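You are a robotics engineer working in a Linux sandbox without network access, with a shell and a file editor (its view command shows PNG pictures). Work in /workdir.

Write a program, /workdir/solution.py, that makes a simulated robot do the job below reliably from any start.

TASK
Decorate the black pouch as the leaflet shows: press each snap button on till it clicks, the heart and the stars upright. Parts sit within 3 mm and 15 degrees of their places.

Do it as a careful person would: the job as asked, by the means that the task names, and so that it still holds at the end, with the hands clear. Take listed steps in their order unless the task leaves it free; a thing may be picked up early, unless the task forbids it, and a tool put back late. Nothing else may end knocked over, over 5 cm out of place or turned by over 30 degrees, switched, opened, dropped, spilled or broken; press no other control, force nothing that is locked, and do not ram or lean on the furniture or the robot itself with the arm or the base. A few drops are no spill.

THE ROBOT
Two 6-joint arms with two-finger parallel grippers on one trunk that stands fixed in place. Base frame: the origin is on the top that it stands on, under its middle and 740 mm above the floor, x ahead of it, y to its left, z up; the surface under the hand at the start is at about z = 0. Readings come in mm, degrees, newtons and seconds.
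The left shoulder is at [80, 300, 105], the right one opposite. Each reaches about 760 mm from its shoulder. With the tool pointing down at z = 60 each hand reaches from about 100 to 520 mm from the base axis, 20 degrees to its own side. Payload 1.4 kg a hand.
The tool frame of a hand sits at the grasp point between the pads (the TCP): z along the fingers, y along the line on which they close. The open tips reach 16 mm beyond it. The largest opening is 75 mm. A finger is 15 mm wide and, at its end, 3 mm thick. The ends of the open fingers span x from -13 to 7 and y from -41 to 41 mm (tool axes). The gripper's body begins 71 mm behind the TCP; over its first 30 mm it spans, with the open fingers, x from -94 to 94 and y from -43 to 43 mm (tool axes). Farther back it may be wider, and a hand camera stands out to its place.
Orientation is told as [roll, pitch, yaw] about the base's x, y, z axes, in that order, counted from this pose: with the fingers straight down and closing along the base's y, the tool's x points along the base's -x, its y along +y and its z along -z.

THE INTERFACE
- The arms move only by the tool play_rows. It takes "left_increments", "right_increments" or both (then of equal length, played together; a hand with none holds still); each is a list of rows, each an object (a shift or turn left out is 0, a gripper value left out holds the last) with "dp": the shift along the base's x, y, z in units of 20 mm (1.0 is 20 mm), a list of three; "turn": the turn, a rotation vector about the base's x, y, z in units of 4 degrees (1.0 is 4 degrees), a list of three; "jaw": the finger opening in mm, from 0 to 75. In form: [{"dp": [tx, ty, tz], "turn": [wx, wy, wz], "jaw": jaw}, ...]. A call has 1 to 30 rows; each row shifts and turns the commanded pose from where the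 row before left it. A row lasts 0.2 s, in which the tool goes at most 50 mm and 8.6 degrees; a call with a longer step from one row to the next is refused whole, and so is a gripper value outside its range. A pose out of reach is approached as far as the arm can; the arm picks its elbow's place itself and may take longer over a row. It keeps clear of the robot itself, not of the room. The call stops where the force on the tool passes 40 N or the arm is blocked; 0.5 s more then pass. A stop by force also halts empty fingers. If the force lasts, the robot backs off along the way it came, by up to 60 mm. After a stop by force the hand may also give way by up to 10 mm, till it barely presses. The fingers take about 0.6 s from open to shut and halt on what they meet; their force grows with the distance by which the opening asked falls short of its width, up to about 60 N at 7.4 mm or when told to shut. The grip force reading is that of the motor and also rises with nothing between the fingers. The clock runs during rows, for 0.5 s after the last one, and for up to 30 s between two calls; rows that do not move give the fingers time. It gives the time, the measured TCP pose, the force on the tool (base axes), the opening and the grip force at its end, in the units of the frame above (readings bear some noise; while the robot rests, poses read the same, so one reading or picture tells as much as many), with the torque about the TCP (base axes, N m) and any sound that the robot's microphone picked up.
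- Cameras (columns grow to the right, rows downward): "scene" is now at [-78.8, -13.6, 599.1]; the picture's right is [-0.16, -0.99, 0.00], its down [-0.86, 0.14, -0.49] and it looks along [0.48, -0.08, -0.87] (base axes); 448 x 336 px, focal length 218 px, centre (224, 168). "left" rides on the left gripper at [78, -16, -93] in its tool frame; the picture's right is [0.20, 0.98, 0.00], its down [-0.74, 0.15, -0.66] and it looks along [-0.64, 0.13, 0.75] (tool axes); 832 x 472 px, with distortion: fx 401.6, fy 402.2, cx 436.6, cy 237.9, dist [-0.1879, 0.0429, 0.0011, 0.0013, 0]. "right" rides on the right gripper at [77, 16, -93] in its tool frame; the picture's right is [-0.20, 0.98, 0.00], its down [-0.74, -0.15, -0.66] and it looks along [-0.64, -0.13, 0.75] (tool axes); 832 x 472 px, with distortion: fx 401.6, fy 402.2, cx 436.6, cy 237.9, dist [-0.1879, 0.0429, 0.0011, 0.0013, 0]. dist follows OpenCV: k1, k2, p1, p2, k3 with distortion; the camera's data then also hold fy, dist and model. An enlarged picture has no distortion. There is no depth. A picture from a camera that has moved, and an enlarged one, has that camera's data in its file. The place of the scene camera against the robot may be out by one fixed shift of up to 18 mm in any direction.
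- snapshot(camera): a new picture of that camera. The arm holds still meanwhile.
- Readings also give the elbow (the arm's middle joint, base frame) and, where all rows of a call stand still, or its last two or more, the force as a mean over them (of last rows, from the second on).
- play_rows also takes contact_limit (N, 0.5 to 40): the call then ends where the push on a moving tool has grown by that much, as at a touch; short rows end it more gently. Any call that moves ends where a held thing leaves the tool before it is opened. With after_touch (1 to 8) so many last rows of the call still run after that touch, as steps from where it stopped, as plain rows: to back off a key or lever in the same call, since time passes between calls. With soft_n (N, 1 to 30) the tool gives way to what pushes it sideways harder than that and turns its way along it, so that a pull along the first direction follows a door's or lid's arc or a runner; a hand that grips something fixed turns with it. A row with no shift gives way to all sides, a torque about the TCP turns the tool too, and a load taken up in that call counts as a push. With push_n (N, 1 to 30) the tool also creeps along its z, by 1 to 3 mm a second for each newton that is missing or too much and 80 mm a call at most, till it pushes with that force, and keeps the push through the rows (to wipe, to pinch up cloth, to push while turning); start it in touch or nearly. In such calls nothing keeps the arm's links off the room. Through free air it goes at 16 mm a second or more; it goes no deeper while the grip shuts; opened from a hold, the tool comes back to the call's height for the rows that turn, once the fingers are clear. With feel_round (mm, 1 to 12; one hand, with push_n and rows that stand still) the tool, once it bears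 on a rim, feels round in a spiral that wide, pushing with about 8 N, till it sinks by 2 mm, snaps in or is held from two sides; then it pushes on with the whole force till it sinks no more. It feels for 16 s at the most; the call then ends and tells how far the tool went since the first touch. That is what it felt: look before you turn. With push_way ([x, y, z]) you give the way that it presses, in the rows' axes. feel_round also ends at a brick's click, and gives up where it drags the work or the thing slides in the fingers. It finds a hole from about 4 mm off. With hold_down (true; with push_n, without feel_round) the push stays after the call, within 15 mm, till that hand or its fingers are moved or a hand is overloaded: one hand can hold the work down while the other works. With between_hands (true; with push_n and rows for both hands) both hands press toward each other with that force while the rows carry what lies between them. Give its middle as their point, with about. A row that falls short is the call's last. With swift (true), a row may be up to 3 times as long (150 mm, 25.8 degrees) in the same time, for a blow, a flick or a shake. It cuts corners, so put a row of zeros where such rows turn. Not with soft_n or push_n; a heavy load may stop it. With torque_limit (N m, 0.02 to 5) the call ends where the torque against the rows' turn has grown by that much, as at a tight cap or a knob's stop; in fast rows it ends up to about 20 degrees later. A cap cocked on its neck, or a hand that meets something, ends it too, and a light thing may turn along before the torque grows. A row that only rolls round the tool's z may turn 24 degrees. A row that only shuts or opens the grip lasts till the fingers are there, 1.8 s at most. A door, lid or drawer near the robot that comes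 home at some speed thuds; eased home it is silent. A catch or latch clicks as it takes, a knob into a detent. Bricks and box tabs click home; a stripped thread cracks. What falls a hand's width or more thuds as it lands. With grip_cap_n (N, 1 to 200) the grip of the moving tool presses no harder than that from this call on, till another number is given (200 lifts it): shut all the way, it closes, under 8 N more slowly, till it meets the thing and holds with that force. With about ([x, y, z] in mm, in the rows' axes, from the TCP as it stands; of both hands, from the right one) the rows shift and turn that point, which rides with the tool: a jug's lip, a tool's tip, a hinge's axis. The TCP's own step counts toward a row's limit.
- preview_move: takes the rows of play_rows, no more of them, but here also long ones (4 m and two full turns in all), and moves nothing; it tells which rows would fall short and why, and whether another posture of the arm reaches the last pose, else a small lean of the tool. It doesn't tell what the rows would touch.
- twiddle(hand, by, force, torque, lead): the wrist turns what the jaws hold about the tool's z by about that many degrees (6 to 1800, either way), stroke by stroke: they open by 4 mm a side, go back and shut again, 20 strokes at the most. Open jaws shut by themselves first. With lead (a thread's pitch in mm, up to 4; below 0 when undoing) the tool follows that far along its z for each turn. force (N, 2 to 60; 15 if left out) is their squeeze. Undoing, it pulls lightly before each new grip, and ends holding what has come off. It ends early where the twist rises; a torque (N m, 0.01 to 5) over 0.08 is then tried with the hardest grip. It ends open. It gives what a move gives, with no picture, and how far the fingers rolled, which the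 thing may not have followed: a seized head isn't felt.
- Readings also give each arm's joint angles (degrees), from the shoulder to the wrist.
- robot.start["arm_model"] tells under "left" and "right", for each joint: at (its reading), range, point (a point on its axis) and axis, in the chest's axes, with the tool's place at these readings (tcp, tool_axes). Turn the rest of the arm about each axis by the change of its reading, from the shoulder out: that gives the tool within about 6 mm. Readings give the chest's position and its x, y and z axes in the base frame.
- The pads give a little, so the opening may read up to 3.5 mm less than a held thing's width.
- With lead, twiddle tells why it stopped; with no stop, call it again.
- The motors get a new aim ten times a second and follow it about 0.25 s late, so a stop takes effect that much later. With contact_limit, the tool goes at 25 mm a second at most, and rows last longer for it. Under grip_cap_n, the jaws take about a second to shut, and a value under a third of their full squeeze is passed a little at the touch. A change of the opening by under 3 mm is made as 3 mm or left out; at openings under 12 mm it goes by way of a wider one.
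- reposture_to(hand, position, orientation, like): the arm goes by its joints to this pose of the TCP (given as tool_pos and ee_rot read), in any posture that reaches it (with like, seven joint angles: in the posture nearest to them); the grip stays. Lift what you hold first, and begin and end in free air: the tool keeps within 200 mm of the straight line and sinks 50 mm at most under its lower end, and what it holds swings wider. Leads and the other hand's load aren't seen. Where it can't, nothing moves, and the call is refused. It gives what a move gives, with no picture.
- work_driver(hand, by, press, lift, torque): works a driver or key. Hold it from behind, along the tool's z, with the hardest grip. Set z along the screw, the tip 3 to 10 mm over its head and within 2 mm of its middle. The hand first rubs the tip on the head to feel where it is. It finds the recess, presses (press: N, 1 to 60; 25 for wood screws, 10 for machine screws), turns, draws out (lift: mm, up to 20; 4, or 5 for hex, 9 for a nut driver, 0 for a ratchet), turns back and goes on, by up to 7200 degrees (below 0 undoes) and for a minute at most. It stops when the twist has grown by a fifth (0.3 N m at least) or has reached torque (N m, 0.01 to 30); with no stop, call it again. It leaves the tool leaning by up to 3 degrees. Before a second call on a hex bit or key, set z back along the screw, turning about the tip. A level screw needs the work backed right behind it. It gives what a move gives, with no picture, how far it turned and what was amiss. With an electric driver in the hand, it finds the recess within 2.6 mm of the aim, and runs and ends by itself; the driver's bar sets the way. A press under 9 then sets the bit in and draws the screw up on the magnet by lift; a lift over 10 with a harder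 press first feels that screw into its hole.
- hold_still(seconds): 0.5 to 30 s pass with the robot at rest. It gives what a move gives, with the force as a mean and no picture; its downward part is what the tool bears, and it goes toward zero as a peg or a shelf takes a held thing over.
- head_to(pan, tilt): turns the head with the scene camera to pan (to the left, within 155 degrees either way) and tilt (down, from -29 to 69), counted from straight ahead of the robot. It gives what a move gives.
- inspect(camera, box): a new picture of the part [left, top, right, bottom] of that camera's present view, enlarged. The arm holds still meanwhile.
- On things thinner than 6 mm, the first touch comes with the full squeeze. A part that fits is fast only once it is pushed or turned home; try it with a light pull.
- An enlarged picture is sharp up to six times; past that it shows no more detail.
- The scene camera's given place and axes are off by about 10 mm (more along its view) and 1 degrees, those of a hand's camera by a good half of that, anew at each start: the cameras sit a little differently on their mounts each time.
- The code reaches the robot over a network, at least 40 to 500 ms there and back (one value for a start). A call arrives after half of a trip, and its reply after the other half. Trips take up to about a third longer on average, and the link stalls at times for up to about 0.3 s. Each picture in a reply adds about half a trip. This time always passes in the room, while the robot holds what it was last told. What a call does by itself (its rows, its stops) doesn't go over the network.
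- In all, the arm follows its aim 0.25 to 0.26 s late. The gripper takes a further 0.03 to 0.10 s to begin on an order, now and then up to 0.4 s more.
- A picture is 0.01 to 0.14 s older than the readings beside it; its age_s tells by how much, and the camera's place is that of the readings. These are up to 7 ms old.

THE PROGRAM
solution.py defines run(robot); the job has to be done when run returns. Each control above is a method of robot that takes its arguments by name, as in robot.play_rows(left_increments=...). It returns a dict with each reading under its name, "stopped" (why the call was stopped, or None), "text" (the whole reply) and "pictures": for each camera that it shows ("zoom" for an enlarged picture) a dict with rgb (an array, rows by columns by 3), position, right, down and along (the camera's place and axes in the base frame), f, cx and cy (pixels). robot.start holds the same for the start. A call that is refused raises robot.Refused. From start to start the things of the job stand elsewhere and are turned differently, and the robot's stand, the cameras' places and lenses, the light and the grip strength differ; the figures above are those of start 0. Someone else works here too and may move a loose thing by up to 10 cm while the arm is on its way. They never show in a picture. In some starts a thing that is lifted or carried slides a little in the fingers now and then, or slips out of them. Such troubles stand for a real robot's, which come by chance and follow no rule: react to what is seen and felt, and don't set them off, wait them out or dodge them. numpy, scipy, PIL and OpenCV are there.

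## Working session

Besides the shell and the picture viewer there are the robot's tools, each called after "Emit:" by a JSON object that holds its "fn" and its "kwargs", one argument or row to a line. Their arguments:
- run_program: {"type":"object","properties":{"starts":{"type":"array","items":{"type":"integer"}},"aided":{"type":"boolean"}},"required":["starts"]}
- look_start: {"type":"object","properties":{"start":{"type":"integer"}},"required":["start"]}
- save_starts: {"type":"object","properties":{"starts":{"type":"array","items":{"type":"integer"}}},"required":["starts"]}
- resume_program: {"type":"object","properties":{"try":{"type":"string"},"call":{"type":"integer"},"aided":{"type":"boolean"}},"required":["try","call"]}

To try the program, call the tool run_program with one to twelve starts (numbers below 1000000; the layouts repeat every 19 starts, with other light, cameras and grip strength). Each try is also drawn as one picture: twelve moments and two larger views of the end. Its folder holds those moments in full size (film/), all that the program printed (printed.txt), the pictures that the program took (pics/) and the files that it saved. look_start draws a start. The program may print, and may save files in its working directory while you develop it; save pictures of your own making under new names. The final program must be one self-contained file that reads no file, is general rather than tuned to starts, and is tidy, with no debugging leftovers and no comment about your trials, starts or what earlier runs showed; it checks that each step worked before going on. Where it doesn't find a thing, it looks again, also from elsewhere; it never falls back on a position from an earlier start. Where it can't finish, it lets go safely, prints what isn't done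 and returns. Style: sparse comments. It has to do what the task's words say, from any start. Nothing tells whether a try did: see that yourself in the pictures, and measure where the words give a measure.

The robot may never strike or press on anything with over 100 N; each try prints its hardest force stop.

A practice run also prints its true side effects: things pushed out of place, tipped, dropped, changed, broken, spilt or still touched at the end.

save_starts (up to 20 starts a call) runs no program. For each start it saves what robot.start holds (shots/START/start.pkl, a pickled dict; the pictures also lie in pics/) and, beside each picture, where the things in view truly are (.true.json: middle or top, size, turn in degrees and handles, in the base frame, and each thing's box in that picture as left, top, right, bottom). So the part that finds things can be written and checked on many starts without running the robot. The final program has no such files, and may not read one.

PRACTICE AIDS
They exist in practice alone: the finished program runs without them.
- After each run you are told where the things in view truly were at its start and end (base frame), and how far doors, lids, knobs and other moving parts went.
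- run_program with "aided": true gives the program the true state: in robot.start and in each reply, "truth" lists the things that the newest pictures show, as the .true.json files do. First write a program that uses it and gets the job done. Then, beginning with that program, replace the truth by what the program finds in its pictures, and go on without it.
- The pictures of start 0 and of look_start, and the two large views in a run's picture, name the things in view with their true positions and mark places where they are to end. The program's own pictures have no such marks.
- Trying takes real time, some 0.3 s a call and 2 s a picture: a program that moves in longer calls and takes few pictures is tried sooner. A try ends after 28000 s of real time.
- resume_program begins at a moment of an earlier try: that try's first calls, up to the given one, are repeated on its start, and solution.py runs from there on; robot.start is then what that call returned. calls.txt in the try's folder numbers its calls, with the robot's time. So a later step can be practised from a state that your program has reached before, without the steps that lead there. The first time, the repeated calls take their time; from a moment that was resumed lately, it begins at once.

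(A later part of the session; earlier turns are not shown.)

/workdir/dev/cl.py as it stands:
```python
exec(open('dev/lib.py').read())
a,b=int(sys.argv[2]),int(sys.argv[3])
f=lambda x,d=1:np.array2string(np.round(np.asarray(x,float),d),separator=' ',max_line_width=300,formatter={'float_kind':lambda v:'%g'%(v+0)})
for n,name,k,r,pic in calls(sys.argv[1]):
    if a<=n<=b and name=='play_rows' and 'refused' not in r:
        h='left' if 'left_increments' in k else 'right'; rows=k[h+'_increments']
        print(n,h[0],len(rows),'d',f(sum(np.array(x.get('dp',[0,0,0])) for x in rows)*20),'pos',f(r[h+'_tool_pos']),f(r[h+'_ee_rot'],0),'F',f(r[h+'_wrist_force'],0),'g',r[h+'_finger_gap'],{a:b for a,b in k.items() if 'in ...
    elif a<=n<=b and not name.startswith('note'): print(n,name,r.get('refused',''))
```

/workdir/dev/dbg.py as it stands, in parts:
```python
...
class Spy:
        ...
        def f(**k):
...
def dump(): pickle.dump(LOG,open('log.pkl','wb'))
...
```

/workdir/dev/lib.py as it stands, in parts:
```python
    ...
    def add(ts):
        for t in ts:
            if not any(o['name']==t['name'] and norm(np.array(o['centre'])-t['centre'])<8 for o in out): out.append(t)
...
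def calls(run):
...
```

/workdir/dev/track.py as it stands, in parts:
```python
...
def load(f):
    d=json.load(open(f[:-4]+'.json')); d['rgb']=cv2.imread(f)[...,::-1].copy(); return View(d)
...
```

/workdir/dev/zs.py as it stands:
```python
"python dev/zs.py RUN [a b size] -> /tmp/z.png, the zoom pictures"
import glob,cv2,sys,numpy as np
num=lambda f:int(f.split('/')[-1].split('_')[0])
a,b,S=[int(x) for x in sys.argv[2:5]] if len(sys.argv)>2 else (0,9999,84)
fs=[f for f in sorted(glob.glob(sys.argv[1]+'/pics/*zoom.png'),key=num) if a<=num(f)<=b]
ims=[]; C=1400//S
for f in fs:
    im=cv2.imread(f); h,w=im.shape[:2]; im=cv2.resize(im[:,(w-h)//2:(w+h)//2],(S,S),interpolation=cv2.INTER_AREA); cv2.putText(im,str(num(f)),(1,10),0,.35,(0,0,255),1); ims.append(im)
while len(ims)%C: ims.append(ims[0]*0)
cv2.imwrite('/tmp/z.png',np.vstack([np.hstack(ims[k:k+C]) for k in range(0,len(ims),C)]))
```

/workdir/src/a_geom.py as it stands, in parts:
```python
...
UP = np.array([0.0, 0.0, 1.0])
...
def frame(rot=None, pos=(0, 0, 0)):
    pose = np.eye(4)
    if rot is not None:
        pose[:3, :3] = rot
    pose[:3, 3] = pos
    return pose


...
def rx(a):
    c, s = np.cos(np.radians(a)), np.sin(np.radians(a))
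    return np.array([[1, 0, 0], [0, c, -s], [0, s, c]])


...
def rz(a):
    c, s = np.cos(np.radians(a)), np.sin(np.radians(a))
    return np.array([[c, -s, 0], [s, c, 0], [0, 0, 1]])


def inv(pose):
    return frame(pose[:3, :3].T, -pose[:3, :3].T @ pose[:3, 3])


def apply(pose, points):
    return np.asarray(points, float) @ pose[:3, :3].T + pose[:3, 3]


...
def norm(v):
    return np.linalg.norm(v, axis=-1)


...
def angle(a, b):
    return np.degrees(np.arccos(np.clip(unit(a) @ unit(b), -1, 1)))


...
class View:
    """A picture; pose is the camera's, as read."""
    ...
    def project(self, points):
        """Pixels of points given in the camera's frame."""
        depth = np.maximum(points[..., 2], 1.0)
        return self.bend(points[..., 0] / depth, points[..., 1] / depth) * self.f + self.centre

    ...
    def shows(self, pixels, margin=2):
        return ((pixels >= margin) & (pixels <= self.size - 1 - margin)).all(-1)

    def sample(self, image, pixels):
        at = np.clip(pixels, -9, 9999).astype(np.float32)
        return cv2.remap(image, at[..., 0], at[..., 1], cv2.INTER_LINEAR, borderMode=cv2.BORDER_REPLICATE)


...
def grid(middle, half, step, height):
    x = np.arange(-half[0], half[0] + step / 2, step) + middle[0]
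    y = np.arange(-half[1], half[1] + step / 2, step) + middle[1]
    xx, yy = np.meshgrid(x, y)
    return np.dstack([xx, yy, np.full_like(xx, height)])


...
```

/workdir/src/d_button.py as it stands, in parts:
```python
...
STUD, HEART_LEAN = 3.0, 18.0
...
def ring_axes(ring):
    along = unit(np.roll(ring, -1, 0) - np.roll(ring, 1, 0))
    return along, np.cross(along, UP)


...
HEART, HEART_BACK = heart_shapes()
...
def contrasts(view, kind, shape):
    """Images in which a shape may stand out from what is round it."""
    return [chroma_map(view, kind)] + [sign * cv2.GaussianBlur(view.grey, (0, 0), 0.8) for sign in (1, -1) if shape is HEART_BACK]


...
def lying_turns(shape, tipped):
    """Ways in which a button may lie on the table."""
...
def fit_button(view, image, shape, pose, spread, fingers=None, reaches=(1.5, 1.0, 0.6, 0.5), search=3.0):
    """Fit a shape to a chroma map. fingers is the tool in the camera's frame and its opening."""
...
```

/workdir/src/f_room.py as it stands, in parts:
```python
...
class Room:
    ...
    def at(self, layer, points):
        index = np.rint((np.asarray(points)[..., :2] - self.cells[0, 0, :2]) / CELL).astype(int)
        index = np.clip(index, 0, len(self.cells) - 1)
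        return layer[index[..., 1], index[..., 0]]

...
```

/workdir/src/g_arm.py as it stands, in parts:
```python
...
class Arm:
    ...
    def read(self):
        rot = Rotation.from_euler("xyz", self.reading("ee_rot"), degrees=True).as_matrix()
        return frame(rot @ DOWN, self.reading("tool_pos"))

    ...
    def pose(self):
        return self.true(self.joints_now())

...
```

```bash
cd /workdir && cat > dev/t92.py <<'E'
exec(open('dev/lib.py').read())
def heart_backs(view, camera, middle, reach, floor, eps=0.012):
    step, ring = 0.6, HEART_BACK.layers[0][0][0]
    cells = grid(middle, (reach + 17, reach + 17), step, floor + 11)
    pixels = view.project(apply(inv(camera), cells))
    down, along = np.gradient(cv2.GaussianBlur(np.log(view.sample(view.rgb, pixels) + 12), (0, 0), 1), axis=(0, 1))
    edges = ((along + 1j * down) ** 2).mean(2) * view.shows(pixels)
    edges = (edges / (np.abs(edges) + eps ** 2)).astype(np.complex64)
    turns, scores = lying_turns(HEART_BACK, False), []
    for rot in turns:
        kernel = np.zeros((57, 57), np.complex64)
        columns, rows = np.round(ring @ rot[:2].T / step).astype(int).T + 28
        np.add.at(kernel, (rows, columns), (ring_axes(ring)[1] @ rot.T @ [1, 1j, 0]) ** 2 / len(ring))
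        scores.append(sum(cv2.filter2D(part(edges), -1, part(kernel), borderType=cv2.BORDER_CONSTANT) for part in (np.real, np.imag)))
    best, which = np.max(scores, 0), np.argmax(scores, 0)
    tops = np.argwhere((best == ndimage.maximum_filter(best, 35)) & (best > 0.3))
    return sorted(((best[r, c], frame(turns[which[r, c]], cells[r, c] + STUD * UP)) for r, c in tops), key=lambda top: -top[0])
if __name__=='__main__':
  for spec in sys.argv[1:]:
    run,a,b=spec.split(':'); out=[]; tool=None
    for n,name,k,r,pic in calls('runs/'+run):
        if name=='snapshot' and int(a)<=n<=int(b) and k['camera']!='scene':
            t=[t for t in r.get('truth') or [] if 'heart' in t['name']]
            if not t or t[0].get('tilt',0)<150: continue
            v=View(r['pictures'][k['camera']]); c=np.array(t[0]['centre'],float)
            if not v.shows(v.project(apply(inv(v.pose),c))[None],10)[0] or norm(v.pose[:3,3]-c)>260: continue
            t0=time.time(); tops=heart_backs(v,v.pose,c[:2],110,14*(c[2]>15))
            hit=[s for s,p in tops if norm(p[:2,3]-c[:2])<28]; oth=[s for s,p in tops if norm(p[:2,3]-c[:2])>=28]
            out.append(f'{n}:{max(hit,default=0):.2f}/{max(oth,default=0):.2f}')
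            if len(out)==10: break
    print(run,*out,round(time.time()-t0,2))
E
python dev/t92.py 050_start2:123:400 050_start6:122:400 050_start10:106:400 046_start8:46:300 046_start12:68:300 046_start9:51:480 046_start5:41:450 046_start14:66:300 050_start12:49:350 050_start11:40:370
```

```text
050_start2 126:0.44/0.48 128:0.72/0.62 131:0.54/0.54 134:0.53/0.58 136:0.48/0.55 233:0.51/0.61 246:0.54/0.54 386:0.61/0.61 388:0.54/0.58 0.5
050_start6 128:0.48/0.57 131:0.69/0.58 133:0.52/0.50 138:0.64/0.55 273:0.46/0.57 305:0.50/0.54 308:0.72/0.56 316:0.57/0.49 0.62
050_start10 109:0.63/0.57 112:0.57/0.61 115:0.49/0.57 119:0.75/0.57 122:0.46/0.59 130:0.43/0.61 133:0.49/0.63 141:0.40/0.47 315:0.48/0.62 345:0.68/0.61 0.46
046_start8 49:0.63/0.59 54:0.53/0.61 58:0.70/0.60 68:0.54/0.58 72:0.61/0.61 152:0.60/0.54 154:0.63/0.61 156:0.77/0.61 178:0.78/0.52 216:0.57/0.55 0.45
046_start12 71:0.41/0.53 76:0.61/0.53 96:0.54/0.57 216:0.34/0.56 220:0.46/0.54 225:0.32/0.51 0.58
046_start9 224:0.85/0.56 250:0.90/0.56 256:0.73/0.60 280:0.70/0.49 285:0.81/0.57 336:0.86/0.58 342:0.73/0.63 367:0.69/0.49 389:0.82/0.64 411:0.69/0.52 0.45
046_start5 44:0.84/0.42 66:0.80/0.31 93:0.85/0.41 105:0.67/0.61 258:0.71/0.59 292:0.71/0.32 319:0.87/0.57 335:0.90/0.59 341:0.58/0.61 344:0.52/0.60 0.45
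046_start14 227:0.56/0.49 230:0.72/0.55 233:0.73/0.57 236:0.74/0.60 239:0.77/0.57 242:0.74/0.57 245:0.74/0.58 248:0.72/0.58 251:0.76/0.59 254:0.72/0.57 0.45
050_start12 52:0.73/0.43 134:0.64/0.45 154:0.89/0.48 177:0.90/0.35 215:0.88/0.62 314:0.72/0.41 0.44
050_start11 43:0.63/0.57 64:0.88/0.58 244:0.46/0.60 265:0.86/0.58 267:0.69/0.60 357:0.90/0.57 0.45
```

```bash
cd /workdir && cat > dev/t93.py <<'E'
exec(open('dev/lib.py').read())
import os
def heart_backs(view, camera, middle, reach, floor, eps=0.012, blur=1, win=1, powers=(1,), spins=12):
    step, ring = 0.6, HEART_BACK.layers[0][0][0]
    cells = grid(middle, (reach + 17, reach + 17), step, floor + 11)
    pixels = view.project(apply(inv(camera), cells))
    down, along = np.gradient(cv2.GaussianBlur(np.log(view.sample(view.rgb, pixels) + 12), (0, 0), blur), axis=(0, 1))
    edges = ((along + 1j * down) ** 2).mean(2) * view.shows(pixels)
    strength = np.abs(edges) / (ndimage.maximum_filter(np.abs(edges), win) + eps ** 2)
    ways = np.angle(edges)
    turns, scores = [rz(s)@rx(180) for s in range(0,360,spins)], []
    fields = {p:(strength*np.exp(1j*p*ways)).astype(np.complex64) for p in powers}
    for rot in turns:
        columns, rows = np.round(ring @ rot[:2].T / step).astype(int).T + 28
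        s=0
        for p in powers:
            kernel = np.zeros((57, 57), np.complex64)
            np.add.at(kernel, (rows, columns), (ring_axes(ring)[1] @ rot.T @ [1, 1j, 0]) ** (2*p) / len(ring)/len(powers))
            s=s+sum(cv2.filter2D(part(fields[p]), -1, part(kernel), borderType=cv2.BORDER_CONSTANT) for part in (np.real, np.imag))
        scores.append(s)
    best, which = np.max(scores, 0), np.argmax(scores, 0)
    tops = np.argwhere((best == ndimage.maximum_filter(best, 35)) & (best > 0.1))
    return sorted(((best[r, c], frame(turns[which[r, c]], cells[r, c] + STUD * UP)) for r, c in tops), key=lambda top: -top[0])
if not os.path.exists('/tmp/hb.pkl'):
  D=[]
  for spec in '050_start2:123:400 050_start6:122:400 050_start10:106:400 046_start8:46:300 046_start12:68:300 046_start5:41:450 050_start11:40:370'.split():
    run,a,b=spec.split(':'); m=0
    for n,name,k,r,pic in calls('runs/'+run):
        if name=='snapshot' and int(a)<=n<=int(b) and k['camera']!='scene':
            t=[t for t in r.get('truth') or [] if 'heart' in t['name']]
            if not t or t[0].get('tilt',0)<150: continue
            v=View(r['pictures'][k['camera']]); c=np.array(t[0]['centre'],float)
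            if not v.shows(v.project(apply(inv(v.pose),c))[None],10)[0] or norm(v.pose[:3,3]-c)>260: continue
            D.append((run,n,r['pictures'][k['camera']],c)); m+=1
            if m==8: break
  pickle.dump(D,open('/tmp/hb.pkl','wb'))
D=pickle.load(open('/tmp/hb.pkl','rb'))
for kw in eval(sys.argv[1]):
    R=[]
    for run,n,p,c in D:
        v=View(p); tops=heart_backs(v,v.pose,c[:2],80,14*(c[2]>15),**kw)
        R.append((max([s for s,p in tops if norm(p[:2,3]-c[:2])<28],default=0),max([s for s,p in tops if norm(p[:2,3]-c[:2])>=28],default=0)))
    R=np.array(R); top=np.percentile(R[:,1],97)
    print(kw,'first',(R[:,0]>R[:,1]).sum(),'above',(R[:,0]>top).sum(),'of',len(R),'false',round(top,2),'true',np.percentile(R[:,0],[25,50,75,95]).round(2),flush=True)
E
python dev/t93.py "[{},dict(powers=(2,)),dict(powers=(1,2)),dict(win=3),dict(win=3,powers=(1,2)),dict(win=5,powers=(1,2)),dict(blur=0.6,powers=(1,2),spins=8),dict(eps=0.005,powers=(1,2))]"
```

```text
{} first 38 above 24 of 52 false 0.61 true [0.49 0.61 0.71 0.88]
{'powers': (2,)} first 35 above 14 of 52 false 0.53 true [0.4  0.46 0.55 0.8 ]
{'powers': (1, 2)} first 34 above 21 of 52 false 0.54 true [0.4  0.51 0.61 0.83]
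{'win': 3} first 32 above 17 of 52 false 0.44 true [0.31 0.38 0.5  0.68]
{'win': 3, 'powers': (1, 2)} first 29 above 18 of 52 false 0.38 true [0.27 0.33 0.45 0.63]
{'win': 5, 'powers': (1, 2)} first 26 above 16 of 52 false 0.35 true [0.25 0.29 0.41 0.6 ]
{'blur': 0.6, 'powers': (1, 2), 'spins': 8} first 35 above 22 of 52 false 0.52 true [0.4  0.49 0.63 0.84]
{'eps': 0.005, 'powers': (1, 2)} first 32 above 23 of 52 false 0.55 true [0.42 0.51 0.63 0.84]
```

```bash
cd /workdir && cat > dev/t94.py <<'E'
exec(open('dev/t92.py').read().split("if __name__")[0])
T=[];F=[]
for run in sys.argv[1:]:
    truth=None; nf=0
    for n,name,k,r,pic in calls('runs/'+run):
        for t in r.get('truth') or []:
            if 'heart' in t['name']: truth=t
        if name=='note:measure' and k['kind']=='heart':
            c=np.array(truth['centre'],float); near=norm(c[:2]-k['place'][:2])<38
            down=truth.get('tilt',0)>150
            if not (near and down):
                nf+=1
                if nf%4: continue
            v=View(pic); cam=k['cam']; best=(0,0,0,None)
            for s,p in heart_backs(v,cam,k['place'][:2],16,14*(c[2]>15 and near))[:1]:
                for image in contrasts(v,'heart',HEART_BACK):
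                    pose,share=fit_button(v,image,HEART_BACK,inv(cam)@p,[8,8,8,2,2,6],reaches=(2,1.5,1,0.6,0.5),search=1.2)
                    best=max(best,(0.5*share+0.5*s,s,share,cam@pose),key=lambda b:b[0])
            if near and down: T.append(f"{run[4:]}:{n} old {k['q']:.2f} new {best[0]:.2f} ({best[1]:.2f} {best[2]:.2f}) z {best[3][2,3] if best[3] is not None else 0:.0f}")
            else: F.append((round(best[0],2),round(k['q'],2),run[4:],n,truth.get('tilt') if near else None))
for i in range(0,len(T),3): print(' | '.join(T[i:i+3]))
print(len(F),sorted(F,key=lambda f:-f[0])[:12])
E
python dev/t94.py 050_start2 050_start6 050_start10 046_start8 046_start5 050_start11 050_start12 050_start9 | sed 's/np.float[0-9]*//g'
```

```text
start2:43 old 0.85 new 0.89 (0.85 0.94) z 11 | start2:66 old 0.83 new 0.95 (0.89 1.00) z 12 | start2:132 old 0.42 new 0.52 (0.57 0.47) z 30
start2:411 old 0.52 new 0.50 (0.57 0.43) z 23 | start2:619 old 0.47 new 0.53 (0.57 0.50) z 29 | start6:129 old 0.44 new 0.47 (0.44 0.50) z 25
start6:306 old 0.48 new 0.45 (0.42 0.47) z 18 | start10:116 old 0.58 new 0.59 (0.52 0.66) z 13 | start10:120 old 0.00 new 0.73 (0.67 0.80) z 11
start10:123 old 0.32 new 0.39 (0.42 0.36) z -10 | start10:352 old 0.59 new 0.60 (0.54 0.66) z 13 | start10:356 old 0.00 new 0.72 (0.67 0.77) z 12
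start10:359 old 0.35 new 0.40 (0.44 0.37) z -7 | start10:579 old 0.57 new 0.58 (0.50 0.66) z 13 | start8:179 old 0.36 new 0.61 (0.73 0.50) z 32
start8:223 old 0.52 new 0.60 (0.61 0.59) z 27 | start8:362 old 0.42 new 0.70 (0.69 0.71) z 26 | start8:416 old 0.52 new 0.58 (0.61 0.56) z 27
start8:422 old 0.42 new 0.61 (0.65 0.57) z 28 | start8:434 old 0.17 new 0.51 (0.51 0.50) z 21 | start8:539 old 0.34 new 0.62 (0.75 0.49) z 27
start8:700 old 0.41 new 0.69 (0.69 0.70) z 26 | start5:45 old 0.84 new 0.88 (0.82 0.93) z 9 | start5:67 old 0.87 new 0.92 (0.83 1.00) z 9
start5:94 old 0.86 new 0.92 (0.86 0.97) z 8 | start5:106 old 0.83 new 0.87 (0.81 0.93) z 7 | start5:259 old 0.82 new 0.85 (0.80 0.90) z 10
start5:293 old 0.88 new 0.90 (0.79 1.00) z 9 | start5:320 old 0.88 new 0.93 (0.85 1.00) z 8 | start5:336 old 0.89 new 0.95 (0.90 1.00) z 8
start5:342 old 0.71 new 0.75 (0.66 0.83) z 15 | start5:345 old 0.80 new 0.73 (0.63 0.83) z 16 | start5:367 old 0.85 new 0.95 (0.91 1.00) z 9
start5:389 old 0.79 new 0.83 (0.82 0.83) z 10 | start5:410 old 0.87 new 0.90 (0.82 0.99) z 9 | start5:436 old 0.86 new 0.94 (0.89 1.00) z 9
start11:44 old 0.83 new 0.86 (0.79 0.93) z 12 | start11:65 old 0.85 new 0.91 (0.87 0.96) z 10 | start11:358 old 0.88 new 0.95 (0.89 1.00) z 11
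start12:53 old 0.86 new 0.85 (0.78 0.91) z 11 | start12:135 old 0.83 new 0.79 (0.69 0.89) z 12 | start12:155 old 0.88 new 0.91 (0.83 1.00) z 5
start12:178 old 0.88 new 0.92 (0.83 1.00) z 7 | start12:216 old 0.88 new 0.91 (0.82 1.00) z 5 | start12:315 old 0.84 new 0.84 (0.77 0.91) z 8
start9:81 old 0.67 new 0.46 (0.52 0.41) z -5 | start9:85 old 0.85 new 0.84 (0.71 0.96) z 14 | start9:90 old 0.80 new 0.87 (0.79 0.94) z 14
start9:170 old 0.88 new 0.89 (0.78 1.00) z 13
159 [((0.93), (0.96), 'start11', 124, 18), ((0.91), (0.95), 'start12', 394, 18), ((0.83), (0.91), 'start8', 35, 18), ((0.83), (0.92), 'start9', 215, 18), ((0.78), (0.92), 'start11', 409, 18), ((0.69), (0.66), 'start2', 99, 97), ((0.65), (0.61), 'start10', 277, None), ((0.64), (0.62), 'start5', 143, None), ((0.63), (0.6), 'start10', 308, None), ((0.63), (0.92), 'start12', 87, 97), ((0.62), (0.32), 'start6', 99, None), ((0.62), (0.59), 'start10', 765, None)]
```

```bash
cd /workdir
python dev/rep.py runs/050_start7 253 398 measure,grasp,fit,setback | cut -c1-130 | head -40; python dev/cl.py runs/050_start7 258 269; grep -n -A6 "def beyond_pouch" src/*.py; python dev/zs.py runs/050_start7 300 420 200
```

```text
253 setback 0 dropped on purpose
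257 measure l heart 0.66 ('[280 -12 -1]', 79)
258 measure l heart 0.48 ('[333.4 44.5 18.7]', 180)
261 measure l heart 0.93 ('[291 8.3 1.1]', 15)
261 grasp l 14.6 tilt 9 q [-63 27 96 58 6 -82]
265 fit 0.91 d [1.9 2.8 0.6] [-0.5 0.9 -0.7] at [9.6 1.9 31.8] gap 40.0
268 fit 0.91 d [-0.7 -0.2 1.3] [-0.1 -0.1 -0.1] at [7.3 0.3 22.9] gap 40.0
268 setback 0 the left hand has met something
276 measure r heart 0.96 ('[287.7 11.6 -1]', 22)
276 grasp l 47.9 tilt 18 q [-62 21 105 50 4 -85]
282 measure l heart 0.94 ('[291 9.4 3.1]', 19)
282 grasp l 52.6 tilt 9 q [-64 29 94 60 9 -80]
285 fit 0.89 d [-0.1 3.3 2] [-1.2 -2.3 0.3] at [7.7 3.7 36.1] gap 40.0
288 fit 0.93 d [-0.1 0.8 1.6] [-0.3 -0.3 -0.2] at [7.8 1 23] gap 40.0
288 setback 0 the left hand has met something
296 measure r heart 0.96 ('[287.7 12.8 -1.3]', 22)
296 grasp r 43.9 tilt 18 q [53 32 88 56 -1 -19]
300 fit 0.89 d [0.3 -0.9 -3.1] [2.5 -3.3 -0.4] at [-5 -0.3 26] gap 40.0
304 fit 0.96 d [1.4 2.4 0.5] [-3.3 5.5 -0.9] at [-5.6 3.7 19.6] gap 40.0
304 setback 0 the right hand has met something
309 measure r heart 0.96 ('[287.9 11.6 -0.8]', 22)
309 grasp r 67.1 tilt 27 q [53 42 72 72 -2 -21]
312 fit 0.97 d [-0.6 -1 -0.2] [-0.7 -1.4 -0.8] at [-8 -0.2 27] gap 40.0
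316 fit 0.97 d [-0.6 0.6 1.1] [0.5 -1.9 0.2] at [-7.5 -0.2 22.8] gap 40.0
316 setback 0 the right hand has met something
321 measure r heart 0.97 ('[287.9 12.4 -0.6]', 22)
321 grasp r 81.7 tilt 9 q [58 11 121 19 -12 -20]
324 fit 0.94 d [-0.6 -0.8 0.3] [0.2 4.2 0.2] at [-2.9 -1.8 36.8] gap 40.0
328 fit 0.93 d [0.7 1.5 -0.7] [-0.7 0.3 -0.2] at [4.3 -1 22.8] gap 40.0
328 setback 0 the right hand has met something
334 measure r heart 0.96 ('[289.3 10.6 -0.6]', 22)
334 grasp l 84.8 tilt 18 q [-62 22 104 50 4 -86]
340 measure l heart 0.92 ('[291.2 8 0.4]', 15)
340 grasp l 77.3 tilt 18 q [-58 26 97 57 -3 -87]
343 fit 0.93 d [0.2 3.2 0.6] [-0.2 1.3 -0.3] at [7.8 3.2 33.4] gap 40.0
346 fit 0.93 d [-0.2 -0.4 0.9] [-0.3 0.3 -0.1] at [7.5 0.8 20.9] gap 40.0
346 setback 0 the left hand has met something
354 measure r heart 0.96 ('[288.2 11.5 -0.2]', 22)
354 grasp l 97.8 tilt 9 q [-73 31 102 53 31 -72]
360 measure l heart 0.93 ('[291.1 8.4 1.3]', 17)
258 inspect 
259 l 6 d [-6.9 -81.1 -0.5] pos [289.4 31.5 67] [-3 4 -48] F [-1 1 -1] g 75.0    
260 snapshot 
261 inspect 
262 l 17 d [-10.9 11.4 -6.5] pos [277.5 44.2 57.8] [-6 4 -140] F [1 0 0] g 40.0    
263 l 8 d [1.4 -0.5 -24.3] pos [278.9 42.1 38.5] [-4 4 -141] F [0 0 0] g 40.0    
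264 l 7 d [0 1.3 -4] pos [278.9 42.7 34.8] [-5 4 -141] F [0 0 0] g 40.0    
265 inspect 
266 l 7 d [4.4 1.4 -19.2] pos [281.9 43.1 24.9] [-5 4 -141] F [-2 -1 7] g 39.9    
267 l 2 d [-0.8 -0.7 9.3] pos [281.8 43.4 25.4] [-5 4 -141] F [0 1 3] g 40.0    
268 inspect 
269 l 3 d [-1.6 -1.6 19.7] pos [280.5 43 38.8] [-5 5 -141] F [3 -2 1] g 40.0    
src/e_pouch.py:9:def beyond_pouch(pouch, places):
src/e_pouch.py-10-    return (np.abs(apply(inv(pouch), places)[..., :2] - (0, 5)) - (105, 65)).max(-1)
src/e_pouch.py-11-
src/e_pouch.py-12-
src/e_pouch.py-13-def on_arc(degrees):
src/e_pouch.py-14-    return rz(degrees)[:2, 1] * 78.0 + [0, -30.0]
src/e_pouch.py-15-
```

View /tmp/z.png

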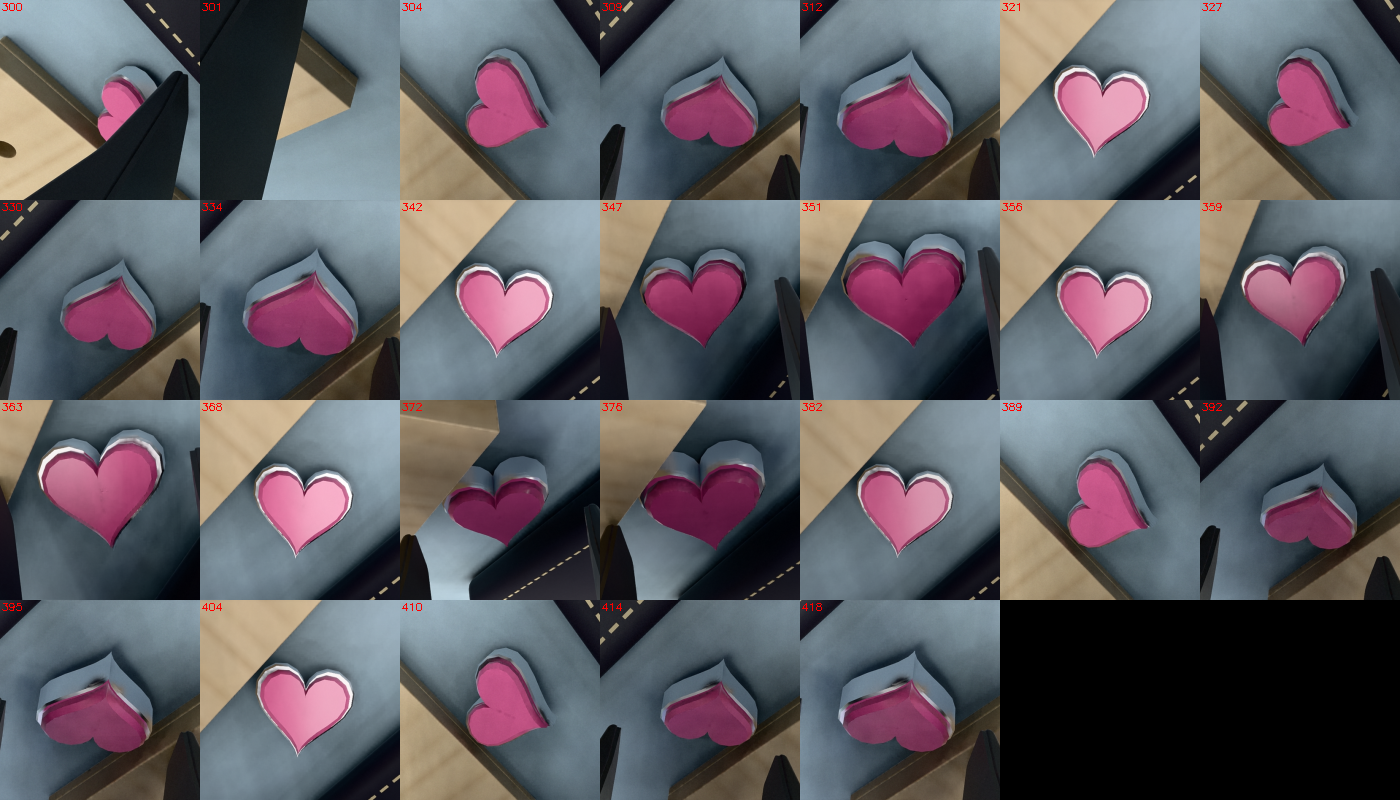

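```bash
cd /workdir && python dev/rep.py runs/050_start4 186 260 measure,grasp,fit,setback,topple,relay | cut -c1-130 | head -40; python dev/zs.py runs/050_start4 222 300 175
```

```text
187 fit 0.74 d [5.8 0 -4.3] [4.6 -22.9 1.6] at [-5.7 0.9 4.3] gap 26.3
195 measure r heart 0.61 ('[404 -332.5 -7.7]', 85)
198 measure r heart 0.82 ('[396.6 -331.6 -15.9]', 11)
198 grasp r 36.1 tilt 18 q [15 29 107 52 -28 70]
201 fit 0.26 d [-5.5 -6.6 12.5] [-0.5 1.1 -2.6] at [-11.4 -5.8 42.4] gap 40.6
201 setback 0 the heart button doesn't lie as it did
206 measure r heart 0.66 ('[402 -334.6 -18.3]', 83)
209 measure r heart 0.92 ('[396.5 -326.5 6.5]', 94)
209 grasp r 106.9 tilt 80 q [-6 17 110 52 14 92]
209 topple r 0.0 [396.5 -326.5 6.5] [-0.07 -1 -0.07]
216 measure r heart 0.77 ('[395.3 -317.1 3.3]', 84)
219 measure r heart 0.92 ('[398.9 -319.2 -10.1]', 14)
219 grasp r 36.7 tilt 27 q [10 21 110 48 -15 71]
222 fit 0.31 d [2.9 -1.1 -3.6] [3.8 0.5 -2.5] at [-2.1 0.4 27.5] gap 40.0
222 setback 0 the heart button doesn't lie as it did
227 measure r heart 0.86 ('[400.3 -321.1 -6.3]', 81)
230 measure r heart 0.91 ('[397.3 -320.8 -12.2]', 7)
230 grasp r 49.7 tilt 27 q [12 25 107 52 -20 72]
233 fit 0.34 d [7.5 1 -12.9] [-0.3 0.3 -2.9] at [1.7 0.1 16.3] gap 40.0
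233 setback 0 the heart button doesn't lie as it did
238 measure r heart 0.87 ('[396.6 -320.2 -5.9]', 80)
241 measure r heart 0.91 ('[397.3 -320.5 -11.5]', 8)
241 grasp r 64.8 tilt 27 q [-2 18 110 52 -20 -94]
245 fit 0.23 d [-15.8 -1.2 4.1] [-11.7 -2.6 -14.4] at [-7.7 -1.8 33.5] gap 40.0
245 setback 0 the heart button doesn't lie as it did
250 measure r heart 0.87 ('[396.5 -320.8 -6.2]', 80)
253 measure r heart 0.92 ('[397.6 -320.1 -11.6]', 8)
253 grasp r 80.4 tilt 27 q [12 25 108 51 -19 71]
256 fit 0.3 d [4.7 -0.6 -6.6] [2.4 2.1 -0.9] at [-0.7 0 23.9] gap 40.0
256 setback 0 the heart button doesn't lie as it did
```

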